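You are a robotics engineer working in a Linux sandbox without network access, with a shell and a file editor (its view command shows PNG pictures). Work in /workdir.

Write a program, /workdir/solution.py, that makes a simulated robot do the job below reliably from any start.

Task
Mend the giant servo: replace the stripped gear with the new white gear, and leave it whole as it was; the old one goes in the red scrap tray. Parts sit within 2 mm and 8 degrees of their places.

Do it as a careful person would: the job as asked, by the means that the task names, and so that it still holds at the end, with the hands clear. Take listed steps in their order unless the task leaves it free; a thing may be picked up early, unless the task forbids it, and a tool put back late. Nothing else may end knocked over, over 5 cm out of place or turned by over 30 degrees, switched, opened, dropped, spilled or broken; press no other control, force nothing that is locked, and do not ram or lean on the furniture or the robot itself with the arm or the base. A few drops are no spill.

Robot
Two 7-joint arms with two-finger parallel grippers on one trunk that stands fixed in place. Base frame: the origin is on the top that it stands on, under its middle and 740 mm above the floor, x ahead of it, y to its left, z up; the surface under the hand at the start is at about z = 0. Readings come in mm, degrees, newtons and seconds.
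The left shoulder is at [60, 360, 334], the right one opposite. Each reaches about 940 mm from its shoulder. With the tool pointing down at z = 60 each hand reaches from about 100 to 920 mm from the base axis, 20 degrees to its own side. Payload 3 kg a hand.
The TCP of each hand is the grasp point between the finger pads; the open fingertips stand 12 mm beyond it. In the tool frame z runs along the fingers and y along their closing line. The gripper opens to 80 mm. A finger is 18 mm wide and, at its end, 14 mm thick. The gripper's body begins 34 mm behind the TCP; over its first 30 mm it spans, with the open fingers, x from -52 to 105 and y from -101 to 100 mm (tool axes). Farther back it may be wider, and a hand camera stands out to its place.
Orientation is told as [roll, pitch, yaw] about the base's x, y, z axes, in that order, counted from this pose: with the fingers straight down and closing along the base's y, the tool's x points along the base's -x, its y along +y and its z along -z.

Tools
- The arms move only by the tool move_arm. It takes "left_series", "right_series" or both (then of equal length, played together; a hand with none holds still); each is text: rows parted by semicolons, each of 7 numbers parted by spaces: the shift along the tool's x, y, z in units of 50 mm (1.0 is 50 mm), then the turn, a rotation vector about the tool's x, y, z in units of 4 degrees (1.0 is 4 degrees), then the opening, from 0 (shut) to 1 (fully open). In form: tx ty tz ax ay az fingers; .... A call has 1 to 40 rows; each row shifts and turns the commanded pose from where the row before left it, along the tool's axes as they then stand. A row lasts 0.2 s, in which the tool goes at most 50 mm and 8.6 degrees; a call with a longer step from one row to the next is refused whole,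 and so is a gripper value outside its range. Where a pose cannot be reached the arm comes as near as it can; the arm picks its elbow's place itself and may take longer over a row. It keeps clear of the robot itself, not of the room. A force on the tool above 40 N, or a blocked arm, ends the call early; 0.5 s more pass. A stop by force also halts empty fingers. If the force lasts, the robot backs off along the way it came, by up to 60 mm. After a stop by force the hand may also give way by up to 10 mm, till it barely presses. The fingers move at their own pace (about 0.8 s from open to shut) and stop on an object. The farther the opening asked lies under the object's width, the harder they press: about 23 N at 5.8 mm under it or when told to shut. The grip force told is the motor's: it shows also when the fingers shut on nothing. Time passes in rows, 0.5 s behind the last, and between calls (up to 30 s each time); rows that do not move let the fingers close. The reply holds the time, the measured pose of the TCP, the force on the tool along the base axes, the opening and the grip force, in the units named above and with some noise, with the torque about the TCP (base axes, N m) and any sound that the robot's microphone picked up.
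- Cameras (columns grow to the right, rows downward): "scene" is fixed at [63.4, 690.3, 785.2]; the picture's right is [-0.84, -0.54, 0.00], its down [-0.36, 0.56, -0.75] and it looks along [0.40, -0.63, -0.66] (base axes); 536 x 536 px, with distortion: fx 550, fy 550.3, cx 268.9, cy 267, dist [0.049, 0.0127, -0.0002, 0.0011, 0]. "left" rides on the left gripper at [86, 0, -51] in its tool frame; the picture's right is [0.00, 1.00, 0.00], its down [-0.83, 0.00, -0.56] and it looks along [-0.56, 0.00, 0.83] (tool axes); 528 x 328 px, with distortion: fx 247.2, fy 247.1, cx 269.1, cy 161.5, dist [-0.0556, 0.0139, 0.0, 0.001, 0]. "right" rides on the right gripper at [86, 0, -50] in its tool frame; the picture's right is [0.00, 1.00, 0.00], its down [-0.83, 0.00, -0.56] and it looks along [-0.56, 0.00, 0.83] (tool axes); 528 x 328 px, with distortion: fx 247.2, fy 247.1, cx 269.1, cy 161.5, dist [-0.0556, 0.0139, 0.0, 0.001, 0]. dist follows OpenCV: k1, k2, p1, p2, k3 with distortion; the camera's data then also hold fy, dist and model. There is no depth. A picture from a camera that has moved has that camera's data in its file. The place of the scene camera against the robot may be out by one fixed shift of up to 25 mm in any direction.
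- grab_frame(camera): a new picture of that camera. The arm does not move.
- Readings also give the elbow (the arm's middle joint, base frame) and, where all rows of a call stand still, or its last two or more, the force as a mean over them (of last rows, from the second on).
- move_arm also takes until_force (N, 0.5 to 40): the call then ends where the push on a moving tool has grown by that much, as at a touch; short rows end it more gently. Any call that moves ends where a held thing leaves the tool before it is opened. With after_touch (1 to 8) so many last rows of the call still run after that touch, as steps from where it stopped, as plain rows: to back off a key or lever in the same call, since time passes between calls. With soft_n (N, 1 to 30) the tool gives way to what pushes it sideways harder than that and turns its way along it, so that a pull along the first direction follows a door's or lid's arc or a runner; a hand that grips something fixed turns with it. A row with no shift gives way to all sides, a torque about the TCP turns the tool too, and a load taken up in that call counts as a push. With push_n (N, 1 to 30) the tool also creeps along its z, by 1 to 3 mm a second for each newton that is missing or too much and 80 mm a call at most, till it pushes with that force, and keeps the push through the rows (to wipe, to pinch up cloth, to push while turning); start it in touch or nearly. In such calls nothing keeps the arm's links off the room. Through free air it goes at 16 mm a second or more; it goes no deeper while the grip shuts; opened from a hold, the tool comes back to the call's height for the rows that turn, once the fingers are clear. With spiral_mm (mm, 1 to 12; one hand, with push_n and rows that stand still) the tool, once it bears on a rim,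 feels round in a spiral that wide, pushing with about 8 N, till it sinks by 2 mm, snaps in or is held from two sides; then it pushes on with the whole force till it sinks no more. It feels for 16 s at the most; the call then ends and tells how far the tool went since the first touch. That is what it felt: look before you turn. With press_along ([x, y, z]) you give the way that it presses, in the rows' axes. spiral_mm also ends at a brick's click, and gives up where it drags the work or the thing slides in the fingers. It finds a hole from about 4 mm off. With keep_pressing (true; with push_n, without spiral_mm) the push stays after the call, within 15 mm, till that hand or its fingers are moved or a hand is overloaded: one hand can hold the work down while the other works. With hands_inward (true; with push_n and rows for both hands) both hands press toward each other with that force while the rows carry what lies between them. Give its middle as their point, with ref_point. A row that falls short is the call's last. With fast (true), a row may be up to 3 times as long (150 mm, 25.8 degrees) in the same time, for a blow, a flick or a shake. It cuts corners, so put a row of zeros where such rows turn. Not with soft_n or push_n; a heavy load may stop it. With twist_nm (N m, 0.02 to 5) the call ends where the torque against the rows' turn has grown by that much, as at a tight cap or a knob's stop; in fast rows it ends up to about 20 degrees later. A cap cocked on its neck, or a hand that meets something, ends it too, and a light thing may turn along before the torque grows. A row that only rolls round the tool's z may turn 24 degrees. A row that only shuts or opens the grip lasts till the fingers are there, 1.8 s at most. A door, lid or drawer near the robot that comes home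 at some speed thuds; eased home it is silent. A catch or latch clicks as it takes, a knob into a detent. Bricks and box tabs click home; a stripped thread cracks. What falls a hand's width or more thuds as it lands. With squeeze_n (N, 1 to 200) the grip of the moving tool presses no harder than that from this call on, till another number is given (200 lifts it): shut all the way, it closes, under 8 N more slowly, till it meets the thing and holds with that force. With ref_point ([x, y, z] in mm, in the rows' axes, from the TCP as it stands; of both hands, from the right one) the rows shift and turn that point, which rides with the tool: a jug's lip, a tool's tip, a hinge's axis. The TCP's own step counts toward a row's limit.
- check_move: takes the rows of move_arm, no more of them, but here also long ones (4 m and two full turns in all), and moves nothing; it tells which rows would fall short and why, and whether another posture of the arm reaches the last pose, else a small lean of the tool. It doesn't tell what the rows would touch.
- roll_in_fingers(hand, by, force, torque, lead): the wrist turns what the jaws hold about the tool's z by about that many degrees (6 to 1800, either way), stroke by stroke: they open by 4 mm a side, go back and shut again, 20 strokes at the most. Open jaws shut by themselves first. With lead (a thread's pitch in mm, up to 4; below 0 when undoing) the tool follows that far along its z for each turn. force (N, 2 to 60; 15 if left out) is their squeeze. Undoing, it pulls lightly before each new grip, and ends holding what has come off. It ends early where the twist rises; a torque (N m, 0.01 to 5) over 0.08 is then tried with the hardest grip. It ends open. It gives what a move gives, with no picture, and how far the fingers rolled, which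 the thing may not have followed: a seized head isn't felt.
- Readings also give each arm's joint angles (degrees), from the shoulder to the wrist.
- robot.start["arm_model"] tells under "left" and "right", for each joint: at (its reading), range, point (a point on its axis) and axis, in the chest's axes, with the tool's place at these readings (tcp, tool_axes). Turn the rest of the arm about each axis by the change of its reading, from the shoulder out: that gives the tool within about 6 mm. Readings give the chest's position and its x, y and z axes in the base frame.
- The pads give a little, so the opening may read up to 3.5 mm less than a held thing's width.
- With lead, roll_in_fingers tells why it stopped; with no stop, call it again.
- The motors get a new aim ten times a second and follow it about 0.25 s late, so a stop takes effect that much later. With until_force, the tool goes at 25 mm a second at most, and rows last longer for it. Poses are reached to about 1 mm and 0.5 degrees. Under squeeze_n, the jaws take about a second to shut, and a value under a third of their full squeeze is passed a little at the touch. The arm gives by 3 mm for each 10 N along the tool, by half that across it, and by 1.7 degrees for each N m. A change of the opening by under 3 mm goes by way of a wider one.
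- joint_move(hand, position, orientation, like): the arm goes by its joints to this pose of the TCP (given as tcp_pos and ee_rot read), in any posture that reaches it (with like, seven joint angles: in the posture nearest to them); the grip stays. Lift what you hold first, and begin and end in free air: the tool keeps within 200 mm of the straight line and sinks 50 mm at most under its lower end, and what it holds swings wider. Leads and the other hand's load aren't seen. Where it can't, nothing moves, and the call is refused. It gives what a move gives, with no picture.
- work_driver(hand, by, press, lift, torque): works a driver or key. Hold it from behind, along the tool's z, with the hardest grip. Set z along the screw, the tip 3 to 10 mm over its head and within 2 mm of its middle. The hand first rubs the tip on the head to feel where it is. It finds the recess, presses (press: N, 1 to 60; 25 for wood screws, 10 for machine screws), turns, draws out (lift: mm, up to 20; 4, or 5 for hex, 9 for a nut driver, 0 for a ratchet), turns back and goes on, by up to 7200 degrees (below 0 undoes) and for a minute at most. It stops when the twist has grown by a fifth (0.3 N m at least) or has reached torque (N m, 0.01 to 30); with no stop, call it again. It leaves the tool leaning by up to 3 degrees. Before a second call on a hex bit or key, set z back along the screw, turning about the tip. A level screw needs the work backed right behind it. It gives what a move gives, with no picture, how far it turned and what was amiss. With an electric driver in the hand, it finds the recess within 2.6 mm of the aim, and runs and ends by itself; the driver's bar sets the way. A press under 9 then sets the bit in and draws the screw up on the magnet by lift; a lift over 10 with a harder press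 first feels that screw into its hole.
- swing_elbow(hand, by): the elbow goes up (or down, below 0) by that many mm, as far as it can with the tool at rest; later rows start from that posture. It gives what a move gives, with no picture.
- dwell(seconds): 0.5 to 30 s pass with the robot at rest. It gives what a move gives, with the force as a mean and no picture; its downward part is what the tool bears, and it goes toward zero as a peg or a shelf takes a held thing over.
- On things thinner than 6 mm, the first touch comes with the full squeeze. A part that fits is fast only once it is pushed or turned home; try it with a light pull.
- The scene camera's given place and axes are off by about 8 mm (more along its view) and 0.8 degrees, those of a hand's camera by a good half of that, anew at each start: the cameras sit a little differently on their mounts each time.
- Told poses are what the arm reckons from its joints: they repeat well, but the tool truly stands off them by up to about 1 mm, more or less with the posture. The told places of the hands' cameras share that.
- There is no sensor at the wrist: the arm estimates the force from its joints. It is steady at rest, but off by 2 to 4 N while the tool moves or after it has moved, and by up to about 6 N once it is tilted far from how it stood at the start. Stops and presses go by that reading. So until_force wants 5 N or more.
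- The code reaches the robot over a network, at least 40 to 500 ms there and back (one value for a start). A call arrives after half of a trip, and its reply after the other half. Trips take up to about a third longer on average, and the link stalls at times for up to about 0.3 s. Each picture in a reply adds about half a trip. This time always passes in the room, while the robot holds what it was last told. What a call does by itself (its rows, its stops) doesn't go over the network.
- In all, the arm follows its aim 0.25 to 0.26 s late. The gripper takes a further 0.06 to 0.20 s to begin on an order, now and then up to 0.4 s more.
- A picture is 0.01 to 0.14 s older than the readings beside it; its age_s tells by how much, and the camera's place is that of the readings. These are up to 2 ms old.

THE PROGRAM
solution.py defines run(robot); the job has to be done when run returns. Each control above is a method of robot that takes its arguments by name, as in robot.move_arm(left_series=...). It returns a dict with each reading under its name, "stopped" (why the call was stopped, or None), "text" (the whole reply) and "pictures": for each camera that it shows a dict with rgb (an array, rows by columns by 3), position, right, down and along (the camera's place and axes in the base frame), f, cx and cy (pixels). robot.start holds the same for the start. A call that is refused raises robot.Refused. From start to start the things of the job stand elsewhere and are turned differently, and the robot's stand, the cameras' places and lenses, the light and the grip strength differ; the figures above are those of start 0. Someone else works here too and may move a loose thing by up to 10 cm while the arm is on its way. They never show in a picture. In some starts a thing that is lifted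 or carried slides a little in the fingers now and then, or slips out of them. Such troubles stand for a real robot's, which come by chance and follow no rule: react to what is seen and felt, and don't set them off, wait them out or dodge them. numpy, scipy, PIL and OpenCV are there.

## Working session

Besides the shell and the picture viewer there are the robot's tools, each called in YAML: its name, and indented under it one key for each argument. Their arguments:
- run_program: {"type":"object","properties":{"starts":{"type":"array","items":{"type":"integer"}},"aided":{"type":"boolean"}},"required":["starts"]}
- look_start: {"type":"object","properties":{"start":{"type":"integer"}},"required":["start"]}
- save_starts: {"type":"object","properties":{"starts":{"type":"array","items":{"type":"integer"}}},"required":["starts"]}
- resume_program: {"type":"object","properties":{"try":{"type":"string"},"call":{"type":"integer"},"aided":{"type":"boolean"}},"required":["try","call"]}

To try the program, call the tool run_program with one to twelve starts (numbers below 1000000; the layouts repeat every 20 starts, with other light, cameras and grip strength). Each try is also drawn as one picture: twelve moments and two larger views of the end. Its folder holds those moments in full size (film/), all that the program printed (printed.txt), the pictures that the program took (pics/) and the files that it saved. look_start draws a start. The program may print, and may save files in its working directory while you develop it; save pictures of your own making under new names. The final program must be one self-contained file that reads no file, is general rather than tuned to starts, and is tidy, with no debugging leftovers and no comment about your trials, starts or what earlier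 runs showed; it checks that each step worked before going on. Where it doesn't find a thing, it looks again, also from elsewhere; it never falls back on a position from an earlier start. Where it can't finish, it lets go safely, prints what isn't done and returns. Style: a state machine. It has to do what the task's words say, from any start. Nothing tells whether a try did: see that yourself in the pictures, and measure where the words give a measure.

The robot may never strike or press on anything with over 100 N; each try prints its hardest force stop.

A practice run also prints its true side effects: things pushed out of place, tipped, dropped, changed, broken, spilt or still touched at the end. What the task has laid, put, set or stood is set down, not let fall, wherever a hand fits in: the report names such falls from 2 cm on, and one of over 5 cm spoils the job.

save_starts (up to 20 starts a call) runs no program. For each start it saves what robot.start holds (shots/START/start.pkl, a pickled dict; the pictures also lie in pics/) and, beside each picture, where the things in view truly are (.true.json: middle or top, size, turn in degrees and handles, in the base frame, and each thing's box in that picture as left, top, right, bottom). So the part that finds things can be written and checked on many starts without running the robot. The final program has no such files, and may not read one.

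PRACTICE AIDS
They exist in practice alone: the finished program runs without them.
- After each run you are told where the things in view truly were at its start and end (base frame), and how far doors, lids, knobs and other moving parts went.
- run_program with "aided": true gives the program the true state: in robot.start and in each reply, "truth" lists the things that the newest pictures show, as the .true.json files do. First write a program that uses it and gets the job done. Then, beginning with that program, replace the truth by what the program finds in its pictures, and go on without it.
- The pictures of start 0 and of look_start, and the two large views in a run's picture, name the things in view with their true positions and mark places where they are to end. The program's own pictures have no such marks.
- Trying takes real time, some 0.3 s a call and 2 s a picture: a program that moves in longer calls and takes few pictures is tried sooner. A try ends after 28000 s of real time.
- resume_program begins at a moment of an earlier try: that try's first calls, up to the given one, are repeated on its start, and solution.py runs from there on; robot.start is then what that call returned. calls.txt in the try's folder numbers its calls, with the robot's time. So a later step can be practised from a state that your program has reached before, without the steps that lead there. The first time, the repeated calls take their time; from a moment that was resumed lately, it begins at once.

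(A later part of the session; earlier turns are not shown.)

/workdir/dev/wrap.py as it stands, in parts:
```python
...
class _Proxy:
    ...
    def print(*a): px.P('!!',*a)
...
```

```bash
cd /workdir; cat > dev/fk.py <<'E'
import pickle,numpy as np
from scipy.spatial.transform import Rotation as Rot
AM=pickle.load(open('/workdir/shots/0/start.pkl','rb'))['arm_model']['left']
def fk(q):
    P=np.array(AM['point'],float); A=np.array(AM['axis'],float); tcp=np.array(AM['tcp'],float)
    for i in range(7):
        R=Rot.from_rotvec(A[i]*np.radians(q[i]-AM['at'][i])).as_matrix(); c=P[i].copy()
        P[i+1:]=(P[i+1:]-c)@R.T+c; A[i+1:]=A[i+1:]@R.T; tcp=(tcp-c)@R.T+c
    return P+[0,0,334],A,tcp+[0,0,334]
if __name__=='__main__':
    import sys; np.set_printoptions(precision=2,suppress=True)
    r=pickle.load(open(sys.argv[1],'rb'))['reply']; P,A,t=fk(r['left_joint angles']); print(r['left_joint angles'],r['left_tcp_pos'],t,'\n',np.c_[P,A])
E
python3 dev/fk.py runs/027_start46/v051.pkl; ls runs/027_start46/film; python3 - <<'E'
import re
for l in open('/workdir/runs/027_start46/calls.txt'):
    if l.split()[0] in('52',): print(l[:600])
E
```

```text
[23.6, 50.5, 30.6, 110.8, -74.3, -3.3, 24.2] [346.6, -227.0, 61.9] [ 346.36 -226.89   61.32] 
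 [[  60.    360.    334.      0.      0.     -1.  ]
 [  60.    360.    334.      0.4     0.92    0.  ]
 [ 283.49  262.35  534.96   -0.71    0.31   -0.64]
 [ 308.1   205.75  480.14    0.64    0.66   -0.39]
 [ 381.77  -42.12  184.55   -0.03    0.53    0.85]
 [ 381.77  -42.12  184.55    0.91   -0.33    0.24]
 [ 346.01 -169.37  143.12   -0.      0.58    0.82]]
00_0s.png
01_13s.png
02_33s.png
03_44s.png
04_60s.png
05_77s.png
06_93s.png
07_115s.png
08_136s.png
09_157s.png
10_189s.png
11_203s.png
52 83.0 s move_arm
```

View /workdir/runs/027_start46/film.png

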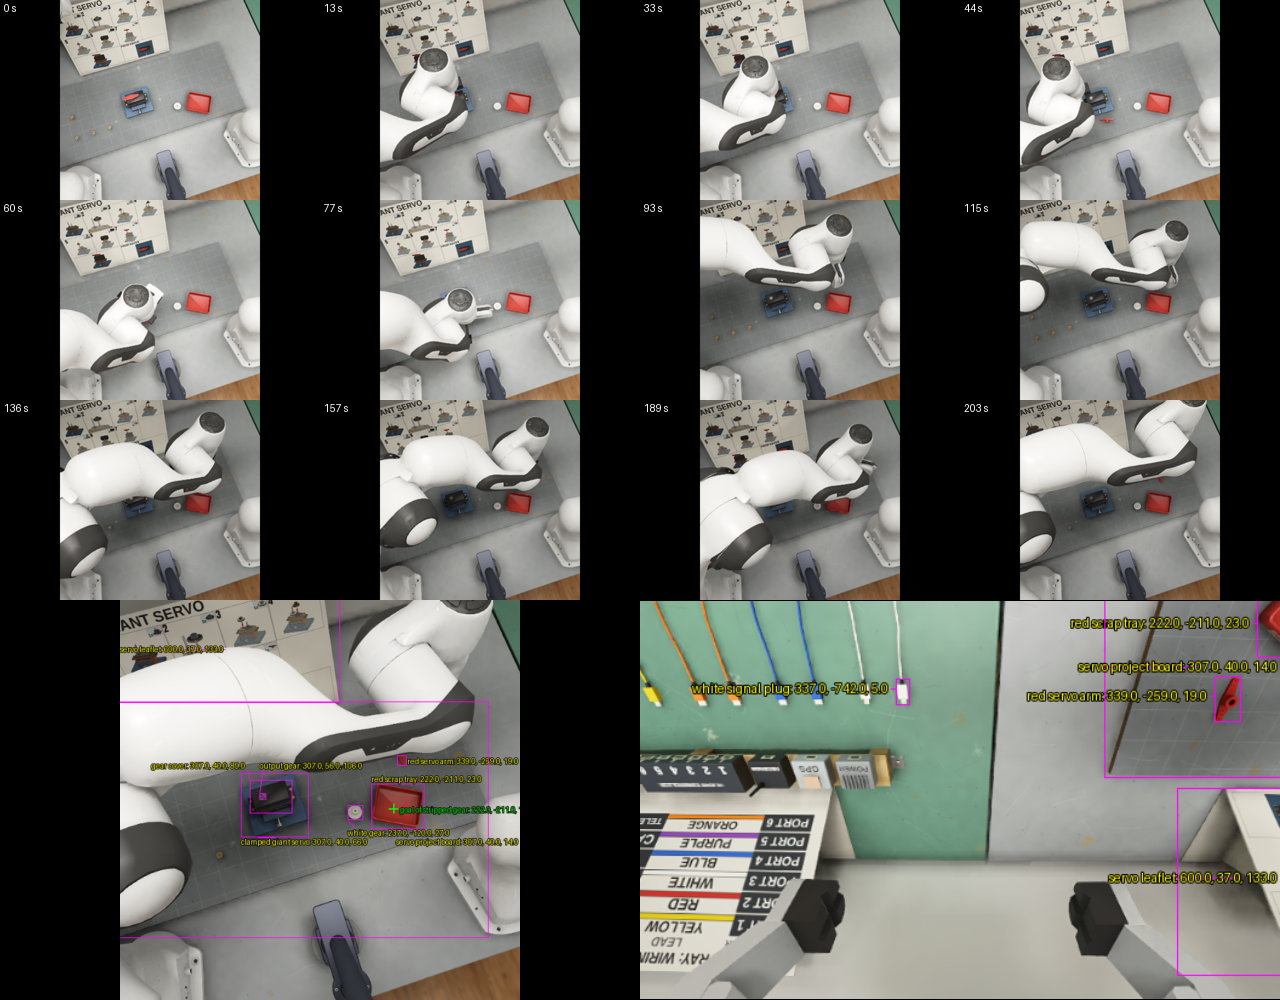

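```bash
cd /workdir && ls -la . src dev keep && wc -l src/*.py && cp -r src keep/src_027 && cat src/00_header.py src/10_geometry.py src/20_models.py
```

```text
.:
total 120
drwxr-xr-x  9 agent agent  4096 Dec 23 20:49 .
drwxr-xr-x 22 root  root   4096 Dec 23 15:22 ..
drwxr-xr-x  2 agent agent  4096 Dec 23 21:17 dev
drwxr-xr-x  3 agent agent  4096 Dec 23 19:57 keep
drwxr-xr-x  2 agent agent  4096 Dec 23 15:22 pics
drwxr-xr-x 75 agent agent  4096 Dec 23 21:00 runs
drwxr-xr-x 22 agent agent  4096 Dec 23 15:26 shots
-rw-r--r--  1 agent agent 78916 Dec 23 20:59 solution.py
drwxr-xr-x  2 agent agent  4096 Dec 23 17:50 src
drwxr-xr-x  3 agent agent  4096 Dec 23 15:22 start0

dev:
total 172
drwxr-xr-x 2 agent agent 4096 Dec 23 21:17 .
drwxr-xr-x 9 agent agent 4096 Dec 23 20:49 ..
-rw-r--r-- 1 agent agent 2987 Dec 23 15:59 a1.py
-rw-r--r-- 1 agent agent 4967 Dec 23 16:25 a2.py
-rwxr-xr-x 1 agent agent  421 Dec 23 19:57 build.sh
-rw-r--r-- 1 agent agent  902 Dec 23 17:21 dimfit.py
-rw-r--r-- 1 agent agent 1667 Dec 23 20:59 drop.py
-rw-r--r-- 1 agent agent  562 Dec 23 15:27 e1.py
-rw-r--r-- 1 agent agent 1041 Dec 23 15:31 e2.py
-rw-r--r-- 1 agent agent 1228 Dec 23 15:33 e3.py
-rw-r--r-- 1 agent agent 1592 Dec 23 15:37 e4.py
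-rw-r--r-- 1 agent agent  417 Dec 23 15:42 e5.py
-rw-r--r-- 1 agent agent 1248 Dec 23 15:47 e6.py
-rw-r--r-- 1 agent agent 2055 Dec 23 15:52 e7.py
-rw-r--r-- 1 agent agent 1740 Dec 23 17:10 e8.py
-rw-r--r-- 1 agent agent 1666 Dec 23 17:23 e9.py
-rw-r--r-- 1 agent agent  430 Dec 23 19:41 ed.py
-rw-r--r-- 1 agent agent  579 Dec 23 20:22 elbow.py
-rw-r--r-- 1 agent agent  646 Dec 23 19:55 fin.py
-rw-r--r-- 1 agent agent  725 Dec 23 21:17 fk.py
-rw-r--r-- 1 agent agent 1923 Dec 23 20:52 ident.py
-rw-r--r-- 1 agent agent 1574 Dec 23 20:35 landed.py
-rw-r--r-- 1 agent agent  997 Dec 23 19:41 layouts.py
-rwxr-xr-x 1 agent agent  266 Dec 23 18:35 lg.sh
-rw-r--r-- 1 agent agent 3499 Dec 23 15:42 lib.py
-rw-r--r-- 1 agent agent 1319 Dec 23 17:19 m1.py
-rw-r--r-- 1 agent agent 1082 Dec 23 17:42 m10.py
-rw-r--r-- 1 agent agent 1289 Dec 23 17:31 m2.py
-rw-r--r-- 1 agent agent 1563 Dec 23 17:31 m3.py
-rw-r--r-- 1 agent agent 1345 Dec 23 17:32 m4.py
-rw-r--r-- 1 agent agent 2725 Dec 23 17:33 m5.py
-rw-r--r-- 1 agent agent 2401 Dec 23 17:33 m6.py
-rw-r--r-- 1 agent agent  636 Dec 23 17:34 m7.py
-rw-r--r-- 1 agent agent 1314 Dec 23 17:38 m8.py
-rw-r--r-- 1 agent agent 1647 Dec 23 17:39 m9.py
-rw-r--r-- 1 agent agent  874 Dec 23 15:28 mont.py
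-rw-r--r-- 1 agent agent  439 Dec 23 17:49 show.py
-rw-r--r-- 1 agent agent  941 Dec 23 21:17 sum.py
-rw-r--r-- 1 agent agent 1313 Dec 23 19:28 survey.py
-rw-r--r-- 1 agent agent  663 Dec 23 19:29 survey2.py
-rw-r--r-- 1 agent agent 2318 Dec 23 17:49 v.py
-rw-r--r-- 1 agent agent 4010 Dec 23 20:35 wrap.py

keep:
total 12
drwxr-xr-x 3 agent agent 4096 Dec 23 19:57 .
drwxr-xr-x 9 agent agent 4096 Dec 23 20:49 ..
drwxr-xr-x 2 agent agent 4096 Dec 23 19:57 src_023

src:
total 92
drwxr-xr-x 2 agent agent  4096 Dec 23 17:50 .
drwxr-xr-x 9 agent agent  4096 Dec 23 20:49 ..
-rw-r--r-- 1 agent agent   632 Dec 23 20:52 00_header.py
-rw-r--r-- 1 agent agent  7701 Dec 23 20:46 10_geometry.py
-rw-r--r-- 1 agent agent 10493 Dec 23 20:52 20_models.py
-rw-r--r-- 1 agent agent 12503 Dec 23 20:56 30_vision.py
-rw-r--r-- 1 agent agent  9115 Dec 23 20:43 40_motion.py
-rw-r--r-- 1 agent agent 32757 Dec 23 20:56 50_job.py
   19 src/00_header.py
  198 src/10_geometry.py
  207 src/20_models.py
  224 src/30_vision.py
  190 src/40_motion.py
  668 src/50_job.py
 1506 total
"""Mend the giant servo: take it apart, swap the stripped gear for the white one and close it again.

The left hand does the work and measures everything with its own camera, by laying models of the things on
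the edges in its pictures. Lengths are in mm and angles in degrees, in the robot's base frame.
"""
import math
from collections import defaultdict
from contextlib import suppress
from enum import Enum, auto
from functools import cached_property
from itertools import islice, product
from operator import itemgetter
from typing import NamedTuple

import cv2
import numpy as np
from scipy.spatial.transform import Rotation


# ---------------------------------------------------------------- geometry

DOWN = np.diag([-1.0, 1.0, -1.0])


def turn(vector):
    """The rotation matrix of a rotation vector in degrees."""
    return cv2.Rodrigues(np.radians(np.asarray(vector, float)))[0]


def turn_vector(matrix):
    return Rotation.from_matrix(matrix).as_rotvec(degrees=True)


def about_z(degrees):
    return turn([0, 0, degrees])


def wrap(degrees, period=360.0):
    return (degrees + period / 2) % period - period / 2


def norm(vector):
    return float(np.linalg.norm(vector))


class Pose:
    """A rigid placement: position p and rotation matrix R."""

    def __init__(self, p=(0, 0, 0), R=None):
        self.p = np.array(p, float)
        self.R = np.eye(3) if R is None else np.array(R, float)

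    def __call__(self, points):
        return np.asarray(points, float) @ self.R.T + self.p

    def __mul__(self, other):
        return Pose(self(other.p), self.R @ other.R)

    def inv(self):
        return Pose(-self.R.T @ self.p, self.R.T)

    def raised(self, height):
        return Pose(self.p + [0, 0, height], self.R)

    def at_height(self, z):
        return Pose([self.p[0], self.p[1], z], self.R)

    def nudged(self, change, pivot=None):
        """Shifted by change[:3] and turned by the rotation vector change[3:] about the pivot (its own origin)."""
        pivot = self.p if pivot is None else pivot
        rotation = turn(change[3:])
        return Pose(pivot + rotation @ (self.p - pivot) + change[:3], rotation @ self.R)

    def levelled(self):
        """Set quite upright if it is nearly so."""
        return Pose(self.p, about_z(self.yaw)) if self.tilt < 3 else self

    @property
    def yaw(self):
        return math.degrees(math.atan2(-self.R[0, 1], self.R[1, 1]))

    @property
    def tilt(self):
        return math.degrees(math.acos(np.clip(self.R[2, 2], -1, 1)))


class Solid:
    """A convex body between two counter-clockwise outlines, with points sampled along its edges.

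    `edges` names those worth looking for in a picture: b(ottom), t(op), s(ides), o(utline of a round side).
    `trust` is their weight in a fit. A body that is not `opaque` only lends its edges.
    """

    def __init__(self, low, z0, high, z1, edges="", spacing=2.0, trust=1.0, opaque=True):
        low, high = np.c_[low, np.full(len(low), z0)], np.c_[high, np.full(len(high), z1)]
        self.corners = np.vstack([low, high])
        self.spacing, self.trust, self.opaque = spacing, trust, opaque
        ahead = np.roll(np.arange(len(low)), -1)
        sides = np.cross(low[ahead] - low, high - low)
        sides /= np.linalg.norm(sides, axis=1, keepdims=True)
        up = np.array([0.0, 0.0, 1.0])
        self.normals = np.vstack([sides, up, -up])
        self.offsets = np.einsum("ij,ij->i", self.normals, np.vstack([low, high[0], low[0]]))
        self.centre = self.corners.mean(0)
        self.radius = np.linalg.norm(self.corners - self.centre, axis=1).max()
        self.samples = []
        for i, j in enumerate(ahead):
            if "b" in edges:
                self.sample_edge(low[i], low[j], sides[i], -up, False)
            if "t" in edges:
                self.sample_edge(high[i], high[j], sides[i], up, False)
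            if "s" in edges or "o" in edges:
                self.sample_edge(low[j], high[j], sides[i], sides[j], "o" in edges)

    def sample_edge(self, a, b, face, other_face, outline_only):
        count = max(1, round(norm(b - a) / self.spacing))
        for share in (np.arange(count) + 0.5) / count:
            self.samples.append([*(a + share * (b - a)), *((b - a) / norm(b - a)), *face, *other_face,
                                 outline_only, self.trust])

    def hides(self, eye, points, margin):
        """Which of the points lie behind this body, grown by `margin`, as seen from `eye`."""
        rays = points - eye
        length = np.linalg.norm(rays, axis=1)
        rays = rays / length[:, None]
        to_centre = self.centre - eye
        hidden = to_centre @ to_centre - (rays @ to_centre) ** 2 < (self.radius + abs(margin)) ** 2
        near = np.flatnonzero(hidden)
        if len(near):
            slope = rays[near] @ self.normals.T
            slope[np.abs(slope) < 1e-9] = 1e-9
            reach = (self.offsets + margin - self.normals @ eye) / slope
            enter = np.where(slope < 0, reach, 0).max(1)
            leave = np.where(slope > 0, reach, np.inf).min(1)
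            hidden[near] = (enter < leave) & (enter < length[near])
        return hidden

    def gap(self, points):
        """A lower bound of each point's distance from the body, negative inside."""
        return (points @ self.normals.T - self.offsets).max(1)


def rectangle(x0, x1, y0, y1):
    return np.array([(x0, y0), (x1, y0), (x1, y1), (x0, y1)], float)


def octagon(x, y, cut):
    half = np.array([(x, cut - y), (x, y - cut), (x - cut, y), (cut - x, y)], float)
    return np.vstack([half, -half])


def prism(outline, z0, z1, edges="", **options):
    return Solid(outline, z0, outline, z1, edges, **options)


def box(x0, x1, y0, y1, z0, z1, edges="", **options):
    return prism(rectangle(x0, x1, y0, y1), z0, z1, edges, **options)


def circle(r, at=(0, 0)):
    count = 32 if r > 10 else 20 if r > 4 else 12
    angles = np.arange(count) * 2 * np.pi / count
    return np.c_[np.cos(angles), np.sin(angles)] * r / math.cos(math.pi / count) + at


def cylinder(r, z0, z1, edges="", at=(0, 0), **options):
    return prism(circle(r, at), z0, z1, edges, **options)


def mark(outline, z, facing=1, trust=4.0):
    """A line, such as the mouth of a hole, on a face that looks up (1) or down (-1)."""
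    line = prism(outline, z - 0.02, z, "t", trust=trust, opaque=False)
    for sample in line.samples:
        sample[6:12] = [0, 0, facing] * 2
    return line


class Model:
    """The shape of a thing in its own frame; `colour` is that of its first `coloured` bodies."""

    def __init__(self, *solids, colour=None, coloured=None):
        samples = np.array([s for solid in solids for s in solid.samples], float).reshape(-1, 14)
        self.points, self.tangents, self.faces, self.other_faces = np.split(samples[:, :12], 4, axis=1)
        self.outline_only, self.trust = samples[:, 12] > 0, samples[:, 13]
        self.solids = [solid for solid in solids if solid.opaque]
        self.corners = np.vstack([solid.corners for solid in self.solids])
        self.height = self.corners[:, 2].max()
        self.centre = (self.corners.min(0) + self.corners.max(0)) / 2
        self.radius = np.linalg.norm(self.corners - self.centre, axis=1).max()
        self.colour = colour
        scatter = np.random.default_rng(0).uniform(self.corners.min(0), self.corners.max(0), (6000, 3))
        depth = np.min([solid.gap(scatter) for solid in self.solids[:coloured]], axis=0)
        self.inside = scatter[depth < -0.8][:60]

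    def hides(self, eye, points, margin):
        hidden = np.zeros(len(points), bool)
        for solid in self.solids:
            hidden |= solid.hides(eye, points, margin)
        return hidden

    def edges_seen_from(self, eye):
        rays = eye - self.points
        front = np.einsum("ij,ij->i", rays, self.faces) > 0
        other = np.einsum("ij,ij->i", rays, self.other_faces) > 0
        index = np.flatnonzero(np.where(self.outline_only, front != other, front | other))
        return index[~self.hides(eye, self.points[index], -0.15)]

    def gap(self, points):
        return np.min([solid.gap(points) for solid in self.solids], axis=0)

    def lowest(self, pose):
        return pose(self.corners)[:, 2].min()

    def highest(self, pose):
        return pose(self.corners)[:, 2].max()


# ---------------------------------------------------------------- the things and the hand

# Colours as ranges of redness, yellowness and brightness, each measured against the picture's grey.
RED = ((0.18, 1.0), (-0.08, 0.11), (0.0, 9.0))
BLUE = ((-0.2, -0.025), (-0.25, -0.03), (0.0, 9.0))
BLACK = ((-0.05, 0.05), (-0.05, 0.05), (0.0, 0.55))
STEEL = ((-0.035, 0.035), (-0.035, 0.04), (0.12, 9.0))
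WHITE = ((-0.04, 0.04), (-0.03, 0.05), (0.22, 9.0))
BRASS = ((-0.02, 0.36), (0.15, 0.5), (0.0, 9.0))
TAN = ((0.015, 0.11), (0.045, 0.15), (0.0, 9.0))

BOARD_TOP = 12.0
TALL_SHAFT, SHORT_SHAFT = 15.6, -5.55
TALL_TIP, SHORT_TIP = 107.0, 92.0
TRAY_FLOOR = 4.0
POST_HEIGHT = 8.0


def gear_shape(colour, wheel, *steps):
    """A wheel that carries narrower steps, each given as (radius, top)."""
    feet = [wheel] + [top for _, top in steps]
    upper = [cylinder(r, foot, top, "to") for (r, top), foot in zip(steps, feet)]
    lower_rim = cylinder(14.9, 0.6, 1.6, "b", trust=0.3, opaque=False)
    marks = [mark(circle(2.13), feet[-1], trust=8), mark(circle(2.13), 0, -1), mark(circle(14.9), 0.3, -1, 0.7)]
    return Model(cylinder(14.9, 0.6, wheel, "to"), lower_rim, cylinder(13.5, 0, 0.6), *upper, *marks, colour=colour)


def arm_shape():
    half = np.array([(9, 0), (4.3, 30.6), (2.6, 32.05), (-2.6, 32.05), (-4.3, 30.6)])
    holes = [mark(circle(0.9, (0, side * y)), 14, trust=3) for side in (1, -1) for y in (16, 22, 28)]
    return Model(prism(np.vstack([half, -half]), 10, 14, "bt"), cylinder(8.5, 0, 10, "bo"), *holes, colour=RED)


def clamp_and_case():
    plate = box(-53.85, 53.85, -59, 59, 11, 14.45, "t", spacing=4)
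    jaws = [box(x, x + 14.3, -29.4, 29.4, 14.45, 34.15, "t", spacing=4) for x in (-36, 21.7)]
    screws = [mark(circle(2.9, (x, y)), 53.85, trust=12) for x in (-9, 9) for y in (-43, 43)]
    return [plate, *jaws, box(-55, 55, -60, 60, 0, 11), box(-64, -36, -7, 7, 14.45, 33),
            box(-20, 20, -36.3, 36.3, 14.45, 58), box(-17.75, 17.75, -47.85, 47.85, 49, 51.9, "t"), *screws]


def gear_deck():
    return [box(-16.4, 16.4, -32.85, 32.85, 58, 61.85, "t"), cylinder(3.7, 62, 67.4, at=(0, -25.4)),
            cylinder(15, 62, 67, at=(0, SHORT_SHAFT)), cylinder(6.2, 67, 73, at=(0, SHORT_SHAFT)),
            cylinder(2, 73, SHORT_TIP, at=(0, SHORT_SHAFT)), cylinder(4.85, 62, 68.2, "bt", (0, TALL_SHAFT)),
            cylinder(2, 68.2, TALL_TIP, at=(0, TALL_SHAFT))]


def tray_shape():
    outline = Solid(octagon(38, 48.5, 4), 0, octagon(39.7, 49.5, 4), 21.8, "bt", spacing=4, opaque=False)
    walls = [box(x, x + 2.4, -46, 46, 0, 21.6) for x in (-39.4, 37)]
    walls += [box(-36, 36, y, y + 2.4, 0, 21.6) for y in (-49.2, 46.8)]
    return Model(box(-37, 37, -47, 47, 0, TRAY_FLOOR), *walls, outline, colour=RED)


def board_shape():
    """The project board around the servo, its gear posts, the leaflet behind it and the walls of the corner."""
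    posts = [(-70, -160), (-70, 150), (-70, 220), (-70, 290), (20, 280)]
    return Model(box(-165, 165, -440, 440, -BOARD_TOP, 0),
                 *[cylinder(8, 0, POST_HEIGHT, at=at) for at in posts], *[cylinder(2, 0, 15, at=at) for at in posts],
                 *[box(180 + 10 * k, 400, -340, 300, -BOARD_TOP, 8 + 20 * k) for k in range(14)],
                 box(385, 500, -700, 700, 0, 600), box(-500, 500, 610, 700, 0, 600))


SERVO = Model(*clamp_and_case(), *gear_deck(), colour=BLUE, coloured=3)
SHUT_SERVO = Model(*clamp_and_case(), box(-19.6, 19.6, -35.9, 35.9, 58, 95.7, "ts", spacing=4), colour=BLUE, coloured=3)
ARM = arm_shape()
COVER = Model(box(-19.6, 19.6, -35.9, 35.9, 0.4, 37.7, "bts", spacing=2.5), mark(circle(6.6, (0, TALL_SHAFT)), 38),
              mark(rectangle(-16.8, 16.8, -33.1, 33.1), 0.3, -1, 1.0), colour=BLACK)
OUTPUT_GEAR = gear_shape(STEEL, 8.1, (5.85, 17), (4.1, 26.3))
BRASS_GEAR = gear_shape(BRASS, 6.7, (6.15, 17.25))
WHITE_GEAR = gear_shape(WHITE, 5.0, (6.15, 13.35))
STRIPPED_GEAR = gear_shape(TAN, 5.0, (6.15, 13.35))
TRAY = tray_shape()
BOARD = board_shape()
FINGER = Model(box(-9, 9, 0, 14.3, -7.5, 9.7), Solid(rectangle(-11, 11, 25, 41), -36, rectangle(-9, 9, 9.5, 16.5), -7.5))
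FINGER_LENGTH = 12.0
GRIP_LEANS = (0, 10, -10, 20, -20, 30, -30, 38)
TIPPING_LEANS = (-35, -30, -20, -10, 0, 10, 20, 30, 38, 44, 48)  # below 0 the camera is the first to meet the board
TOPPLED = 40.0


def lattice(x0, x1, y0, y1, z, spacing):
    xs, ys = (np.linspace(a, b, math.ceil(abs(b - a) / spacing) + 1) for a, b in ((x0, x1), (y0, y1)))
    return np.array([(x, y, z) for x in xs for y in ys])


def pointing(yaw, lean=0.0):
    """The tool's rotation with the fingers down, turned by yaw and leant about their closing line."""
    return about_z(yaw) @ DOWN @ turn([0, lean, 0])


def tip_depth(rotation):
    """How far the lowest corner of the fingertips lies under the TCP."""
    return 9 * abs(rotation[2, 0]) - FINGER_LENGTH * rotation[2, 2]


def finger_points(opening):
    """The underside of both fingers, in the tool's frame."""
    steps = [(0, 14, FINGER_LENGTH), (14, 17, 3), (17, 23, -8), (23, 30, -15), (30, 40, -23)]
    one = np.vstack([lattice(-9, 9, opening / 2 + a, opening / 2 + b, z, 3) for a, b, z in steps])
    return np.vstack([one, one * [1, -1, 1]])


def disc(r, z, spacing):
    points = lattice(-r, r, -r, r, z, spacing)
    return points[np.hypot(points[:, 0], points[:, 1]) < r + spacing / 2]


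# The underside of the gripper's body, of the box and the camera at its sides and of the wrist, in the tool's frame.
BODY_POINTS = np.vstack([lattice(-23, 23, -101, 101, -34, 7), lattice(-33, 33, -104, 104, -45, 7),
                         lattice(-52, -30, -22, 22, -43, 7), lattice(33, 106, -26, 26, -60, 7),
                         lattice(68, 89, -26, 26, -44, 7), disc(110, -130, 20), disc(135, -175, 20)])

# How far a pose (x, y, z and the turns about them) may be off before a look.
SEATED = (0.15, 0.15, 0.15, 0.1, 0.1, 0.5)
SET_DOWN = (3.0, 3.0, 0.25, 0.1, 0.1, 5.0)
LYING = (3.0, 3.0, 0.8, 0.1, 0.1, 5.0)
ASKEW = (3.0, 3.0, 3.0, 5.0, 5.0, 6.0)
TUMBLED = (5.0, 5.0, 5.0, 15.0, 15.0, 15.0)
HELD = (0.5, 0.5, 0.5, 0.7, 0.7, 1.5)
PUSHED = (2.0, 2.0, 0.01, 0.01, 0.01, 1.0)


class Thing:
    """Something on the board, with the pose at which it was last seen; a round thing has no telling yaw."""

    def __init__(self, name, model, is_round=False):
        self.name, self.model, self.is_round = name, model, is_round
        self.lies_at(None, LYING)

    def lies_at(self, pose, doubt):
        self.pose, self.doubt, self.views = pose, doubt, []


class Grip(NamedTuple):
    """The tool's pose in a part's frame, the opening that it comes with and the width that it then holds."""

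    pose: Pose
    opening: float
    width: float
    for_tipping: bool


class Part(Thing):
    """A part of the servo.

    `seat` is its place in the servo's frame and `entry` the height there at which it first meets its shaft.
    Gears lie loose on their shafts; the other parts snap home.
    Upright, it is gripped where it is `width` wide, with the fingertips down to `floor` above its foot.
    `rests` are the turns after which it lies still when it has toppled. It is then tipped back about one of its
    `axles`, level lines through it given as (azimuth, height, length).
    """

    def __init__(self, name, model, seat, entry, floor, width, rests, axles, is_round=False):
        super().__init__(name, model, is_round)
        self.seat, self.entry = Pose(seat), entry
        self.floor, self.width, self.rests, self.axles = floor, width, [(0, 0, 0), *rests], axles
        self.headroom = model.height - floor + 6
        low, high = model.corners.min(0), model.corners.max(0)
        self.outside = np.vstack([lattice(low[0], high[0], low[1], high[1], z, 10) for z in (0, model.height)])

    def attitudes(self, rest):
        """Rotations in which the part may lie on that face."""
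        same_all_round = self.is_round and rest[1] % 180 == 0
        return [about_z(yaw) @ turn(rest) for yaw in range(0, 1 if same_all_round else 360, 12)]

    def grips(self):
        return list(self.upright_grips() if self.pose.tilt < TOPPLED else self.tipping_grips())

    def upright_grips(self):
        opening = self.width + (13 if self.is_round else 17.5)
        for azimuth, lean in product(range(-180, 180, 15) if self.is_round else (-90, 90), GRIP_LEANS):
            rotation = pointing(azimuth, lean)
            tool = Pose([*(-7 * rotation[:2, 2]), self.floor + tip_depth(rotation)], rotation)
            yield Grip(tool, opening, self.width, False)

    def tipping_grips(self):
        """Grips at the ends of the longest axles that lie about level."""
        axles = [(self.pose.R @ about_z(azimuth)[:, 1], height, length) for azimuth, height, length in self.axles]
        slope = min(abs(line[2]) for line, _, _ in axles) + 0.08
        width = max(length for line, _, length in axles if abs(line[2]) < slope)
        low, high = self.model.lowest(self.pose), self.model.highest(self.pose)
        for (line, height, length), side, lean in product(axles, (0, 180), TIPPING_LEANS):
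            if abs(line[2]) < slope and length == width:
                rotation = pointing(side + math.degrees(math.atan2(-line[0], line[1])), lean)
                tool = Pose(self.pose([0, 0, height]) - 6 * rotation[:, 2], rotation)
                tool = tool.at_height(max(tool.p[2], low + 1.2 + tip_depth(rotation), high - 20))
                yield Grip(self.pose.inv() * tool, min(width + 14, 80), width, True)


def gear(name, model, seat, entry, floor, width, side_tilt, wheel_middle):
    rests = [(0, 90, 0), (0, side_tilt, 0), (0, 180, 0)]
    axles = [(azimuth, wheel_middle, 29) for azimuth in range(0, 180, 6)]
    return Part(name, model, seat, entry, floor, width, rests, axles, is_round=True)


def servo_parts():
    return (gear("stripped gear", STRIPPED_GEAR, (0, TALL_SHAFT, 68.2), TALL_TIP, 6.2, 10.8, 137, 2.5),
            gear("white gear", WHITE_GEAR, (0, TALL_SHAFT, 68.2), TALL_TIP, 6.2, 10.8, 137, 2.5),
            gear("brass gear", BRASS_GEAR, (0, SHORT_SHAFT, 73.3), SHORT_TIP, 8.0, 10.8, 130, 4.0),
            gear("output gear", OUTPUT_GEAR, (0, TALL_SHAFT, 81.3), TALL_TIP, 9.4, 11.2, 121, 4.7),
            Part("gear cover", COVER, (0, 0, 57.8), TALL_TIP, 14.0, 39.6,
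                 [(0, 90, 0), (0, 180, 0), (90, 0, 0)], [(0, 19, 72), (90, 19, 39.6)]),
            Part("servo arm", ARM, (0, TALL_SHAFT, 98.2), TALL_TIP, 2.0, 17.4, [(0, 90, 0), (0, 180, 0)], [(0, 12, 63)]))
```

```bash
cd /workdir && cat src/30_vision.py
```

```text
# ---------------------------------------------------------------- pictures

FAINT_EDGE = 7.0
WIDE, COARSE, FINE = (16, 12, 9, 7, 5, 3, 2, 2), (8, 6, 4, 3, 2, 2), (4, 3, 2, 2)
HINTED, SEEN, FOUND = 0.36, 0.42, 0.55


def best_first(entries, by=0):
    return sorted(entries, key=itemgetter(by), reverse=True)


def lookup(image, pixels):
    """The picture's values at the pixels, which come as a table of (column, row) pairs."""
    pixels = pixels.astype(np.float32)
    blocks = [cv2.remap(image, pixels[k:k + 30000], None, cv2.INTER_LINEAR, borderMode=cv2.BORDER_CONSTANT)
              for k in range(0, len(pixels), 30000)]
    return np.concatenate(blocks) if blocks else np.zeros(pixels.shape[:2])


class View:
    """One picture of the hand's camera, with the tool's pose and opening at that moment."""

    def __init__(self, picture, tool, opening):
        self.height, self.width = picture["rgb"].shape[:2]
        axes = np.column_stack([picture["right"], picture["down"], picture["along"]])
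        self.told = self.camera = Pose(picture["position"], Rotation.from_matrix(axes).as_matrix())
        self.focal = np.array([picture["f"], picture.get("fy", picture["f"])])
        self.middle = np.array([picture["cx"], picture["cy"]])
        self.distortion = np.array(picture.get("dist", np.zeros(5)), float)
        self.tool = tool
        self.blurred = {}
        self.fingers = [(FINGER, tool * Pose([0, side * opening / 2, 0], about_z(90 - 90 * side))) for side in (1, -1)]
        self.smooth = cv2.GaussianBlur(picture["rgb"].astype(np.float32), (0, 0), 0.7)
        gain = np.sqrt(120 / np.clip(cv2.GaussianBlur(self.smooth.mean(2), (0, 0), 4), 30, 255))[..., None]
        self.gradient = [gain * cv2.Sobel(self.smooth, cv2.CV_32F, *order, ksize=1) / 2 for order in ((1, 0), (0, 1))]

    def mounted(self, correction):
        """Correct the told camera pose by how the camera really sits on its mount."""
        self.camera = self.told * correction
        return self

    @cached_property
    def shades(self):
        """Redness, yellowness and brightness of each pixel."""
        sample = self.smooth[::3, ::3].reshape(-1, 3) + 1
        grey = np.median(sample / sample.mean(1, keepdims=True), axis=0) * np.median(sample.mean(1))
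        red, green, blue = np.moveaxis(self.smooth / grey, 2, 0)
        total = red + green + blue
        return (red - green) / (total + 0.15), (green - blue) / (total + 0.15), total / 3

    def edge_maps(self, blur):
        """For eight directions, how clearly an edge runs across that direction at or near each pixel."""
        if blur not in self.blurred:
            dx, dy = (cv2.GaussianBlur(g, (0, 0), 0.8) for g in self.gradient)
            across = [np.linalg.norm(dx * math.cos(a) + dy * math.sin(a), axis=2) for a in np.arange(8) * np.pi / 8]
            clear = [np.maximum(across[k] - across[(k + 4) % 8], 0).astype(np.float32) ** 2 for k in range(8)]
            self.blurred[blur] = [cv2.GaussianBlur(c / (c + FAINT_EDGE ** 2), (0, 0), blur) for c in clear]
        return self.blurred[blur]

    def mask(self, colour):
        inside = [(shade >= low) & (shade <= high) for shade, (low, high) in zip(self.shades, colour)]
        return np.all(inside, axis=0).astype(np.float32)

    def project(self, points):
        local = (np.asarray(points, float) - self.camera.p) @ self.camera.R
        depth = np.maximum(local[..., 2], 1.0)
        x, y = np.clip(local[..., 0] / depth, -2, 2), np.clip(local[..., 1] / depth, -2, 2)
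        k1, k2, p1, p2, k3 = self.distortion
        r2 = x * x + y * y
        scale = 1 + r2 * (k1 + r2 * (k2 + r2 * k3))
        return np.stack([x * scale + 2 * p1 * x * y + p2 * (r2 + 2 * x * x),
                         y * scale + p1 * (r2 + 2 * y * y) + 2 * p2 * x * y], -1) * self.focal + self.middle

    def shows(self, points, others, margin=0.5):
        """Which of the points are in the picture and hidden neither by the fingers nor by the other things."""
        pixels = self.project(points)
        shown = np.all((pixels >= 3) & (pixels <= [self.width - 4, self.height - 4]), axis=-1)
        for model, pose in self.fingers + others:
            back = pose.inv()
            shown[shown] = ~model.hides(back(self.camera.p), back(points[shown]), margin)
        return shown

    def share_shown(self, model, pose, others):
        return self.shows(pose(model.inside), others, 0.0).mean()

    def edges(self, model, pose, others):
        """The model's edge points that this picture should show, their pixels and their normals there."""
        index = model.edges_seen_from(pose.inv()(self.camera.p))
        points = pose(model.points[index])
        pixels = self.project(points)
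        along = self.project(points + 0.2 * model.tangents[index] @ pose.R.T) - pixels
        length = np.linalg.norm(along, axis=1)
        keep = (length > 0.03) & self.shows(points, others)
        return index[keep], pixels[keep], along[keep][:, ::-1] * [1, -1] / length[keep, None]

    def edge_candidates(self, pixels, normals, reach):
        """Offsets along the normals at which the picture has an edge, and how clear each is (0 to 1)."""
        offsets = np.arange(-reach - 1.0, reach + 1.1)
        contrast = 0
        for aside in (-1.2, 0, 1.2):
            at = (pixels + aside * normals[:, ::-1] * [1, -1])[:, None] + normals[:, None] * offsets[:, None]
            for axis in (0, 1):
                contrast = contrast + normals[:, axis, None, None] * lookup(self.gradient[axis], at) / 3
        strength = np.linalg.norm(contrast, axis=2)
        before, here, after = strength[:, :-2], strength[:, 1:-1], strength[:, 2:]
        peak = (here >= before) & (here > after)
        shift = 0.5 * (before - after) / np.minimum(before - 2 * here + after, -1e-6)
        return offsets[1:-1] + np.clip(shift, -0.5, 0.5), peak * here ** 2 / (here ** 2 + FAINT_EDGE ** 2)

    def agreement(self, model, pose, others):
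        """From 0 to 1, how well the picture shows the model's edges and colour at this pose."""
        index, pixels, normals = self.edges(model, pose, others)
        inside = pose(model.inside)
        inside = inside[self.shows(inside, others, 0.0)]
        if len(index) < 20 or len(inside) < 5:
            return 0.0
        offsets, clarity = self.edge_candidates(pixels, normals, 3)
        found = (clarity * np.exp(-0.5 * (offsets / 1.1) ** 2)).max(1)
        coloured = lookup(self.mask(model.colour), self.project(inside)[None]).mean()
        return float(np.average(found, weights=np.minimum(model.trust[index], 2)) * min(1.0, coloured / 0.45))


def fit_edges(arrange, doubt, reaches):
    """Find the parameters that lay model edges on picture edges.

    arrange(x) lists (view, model, pose, other things) for the parameters x, whose prior is 0 +- doubt.
    Each round looks for the edges as many pixels to either side as its reach says.
    """
    doubt = np.asarray(doubt, float)
    x = np.zeros(len(doubt))
    for reach in reaches:
        sights = [view.edges(*rest) for view, *rest in arrange(x)]
        if sum(len(index) for index, _, _ in sights) < 12:
            break

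        def shifts(y):
            return np.concatenate([np.einsum("ij,ij->i", view.project(pose(model.points[index])) - pixels, normals)
                                   for (view, model, pose, _), (index, pixels, normals) in zip(arrange(y), sights)])

        jacobian = np.column_stack([shifts(x + 0.01 * unit) / 0.01 for unit in np.eye(len(x))])
        found = [(*view.edge_candidates(pixels, normals, reach), model.trust[index])
                 for (view, model, _, _), (index, pixels, normals) in zip(arrange(x), sights) if len(index)]
        offsets, clarity, trust = (np.concatenate(column) for column in zip(*found))
        step = np.zeros(len(x))
        for width in np.geomspace(reach * 0.55, max(0.55, reach * 0.22), 6):
            likeness = clarity * np.exp(-0.5 * ((offsets - (jacobian @ step)[:, None]) / width) ** 2)
            likeness /= likeness.sum(1, keepdims=True) + 0.15
            weight = trust * likeness.sum(1) / (4 * max(width, 0.7)) ** 2
            target = (likeness * offsets).sum(1) / np.maximum(likeness.sum(1), 1e-9)
            step = np.linalg.solve(jacobian.T @ (weight[:, None] * jacobian) + np.diag(doubt ** -2),
                                   jacobian.T @ (weight * target) - x / doubt ** 2)
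        x = x + step
    return x


def refine(views, model, pose, doubt, others, reaches=FINE, pivot=None):
    """The pose near the given one that suits the views best, and its agreement with the last view."""
    change = fit_edges(lambda x: [(view, model, pose.nudged(x, pivot), others) for view in views], doubt, reaches)
    pose = pose.nudged(change, pivot)
    return pose, views[-1].agreement(model, pose, others)


def rough_scores(view, model, rotation, places, others, blur=1.0):
    """A quick measure of how well the model would suit the picture at each of many nearby places."""
    middle = Pose(places[len(places) // 2], rotation)
    index, _, normals = view.edges(model, middle, others)
    if len(index) < 20:
        return np.zeros(len(places))
    few = slice(None, None, max(1, len(index) // 70))
    pixels = view.project(places[:, None] + model.points[index[few]] @ rotation.T)
    direction = np.round(np.arctan2(normals[few, 1], normals[few, 0]) / (np.pi / 8)).astype(int) % 8
    edges = sum(lookup(view.edge_maps(blur)[k], pixels[:, direction == k]).sum(1) for k in set(direction))
    return edges / max(len(direction), 60)


def best_matches(view, model, guesses, doubt, others, tries):
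    """Search the guesses, each a rotation and places for the model; returns (pose, agreement), the best first."""
    mask = view.mask(model.colour)
    by_tile = defaultdict(list)
    for rotation, places in guesses:
        for count in (5, 24):
            coloured = lookup(mask, view.project(places[:, None] + model.inside[:count] @ rotation.T)).mean(1)
            places, coloured = places[coloured > 0.19], coloured[coloured > 0.19]
        tiles = np.floor(places[:, :2] / 45) @ [1, 1000]
        for tile in np.unique(tiles):
            chosen = tiles == tile
            scores = rough_scores(view, model, rotation, places[chosen], others) * np.minimum(coloured[chosen], 0.7)
            by_tile[tile].append((scores.max(), Pose(places[chosen][scores.argmax()], rotation)))
    ranked = best_first([entry for entries in by_tile.values() for entry in best_first(entries)[:3]])
    return best_first([refine([view], model, pose, doubt, others) for _, pose in ranked[:tries]], by=1)


def best_match(view, model, guesses, doubt, others, tries=6):
    return next(iter(best_matches(view, model, guesses, doubt, others, tries)), (None, 0.0))


def match_any_way_up(views, part, middle, others):
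    """Work out from several views how a part lies near the middle; returns its pose and the second best agreement."""
    model, reach = part.model, 0.45 * part.model.radius
    layers = [lattice(-reach, reach, -reach, reach, z, reach / 3) for z in np.linspace(-reach, reach, 7)]
    centres = middle + np.vstack(layers)

    def rough(rotation):
        places = centres - rotation @ model.centre
        places[:, 2] = np.maximum(places[:, 2], BOARD_TOP - model.lowest(Pose(R=rotation)))
        scores = sum(rough_scores(view, model, rotation, places, others, model.radius / 11) for view in views)
        return scores.max(), Pose(places[scores.argmax()], rotation)

    def fitted(pose):
        pose, _ = refine(views, model, pose, TUMBLED, others, COARSE, pose(model.centre))
        agreements = np.array([view.agreement(model, pose, others) for view in views])
        evidence = (agreements - 0.35) @ [len(view.edges(model, pose, others)[0]) for view in views]
        in_view = [view.share_shown(model, pose, others) > 0.5 for view in views]
        return evidence * (1.1 if pose.tilt < 3 else 1.0), pose, np.sort(agreements * in_view)[-2]

    groups = [(part.attitudes(rest), 3) for rest in part.rests] + [(Rotation.random(300, 0).as_matrix(), 8)]
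    fits = [fitted(pose) for rotations, count in groups
            for _, pose in best_first(map(rough, rotations))[:count]]
    best = best_first(fits)[0][1]
    for roll, flip in product((0, 90, 180, 270), (0, 180)):  # attitudes with much the same outline
        fits.append(fitted(best * Pose(model.centre, about_z(flip) @ turn([0, roll, 0])) * Pose(-model.centre)))
    return best_first(fits)[0][1:]
```

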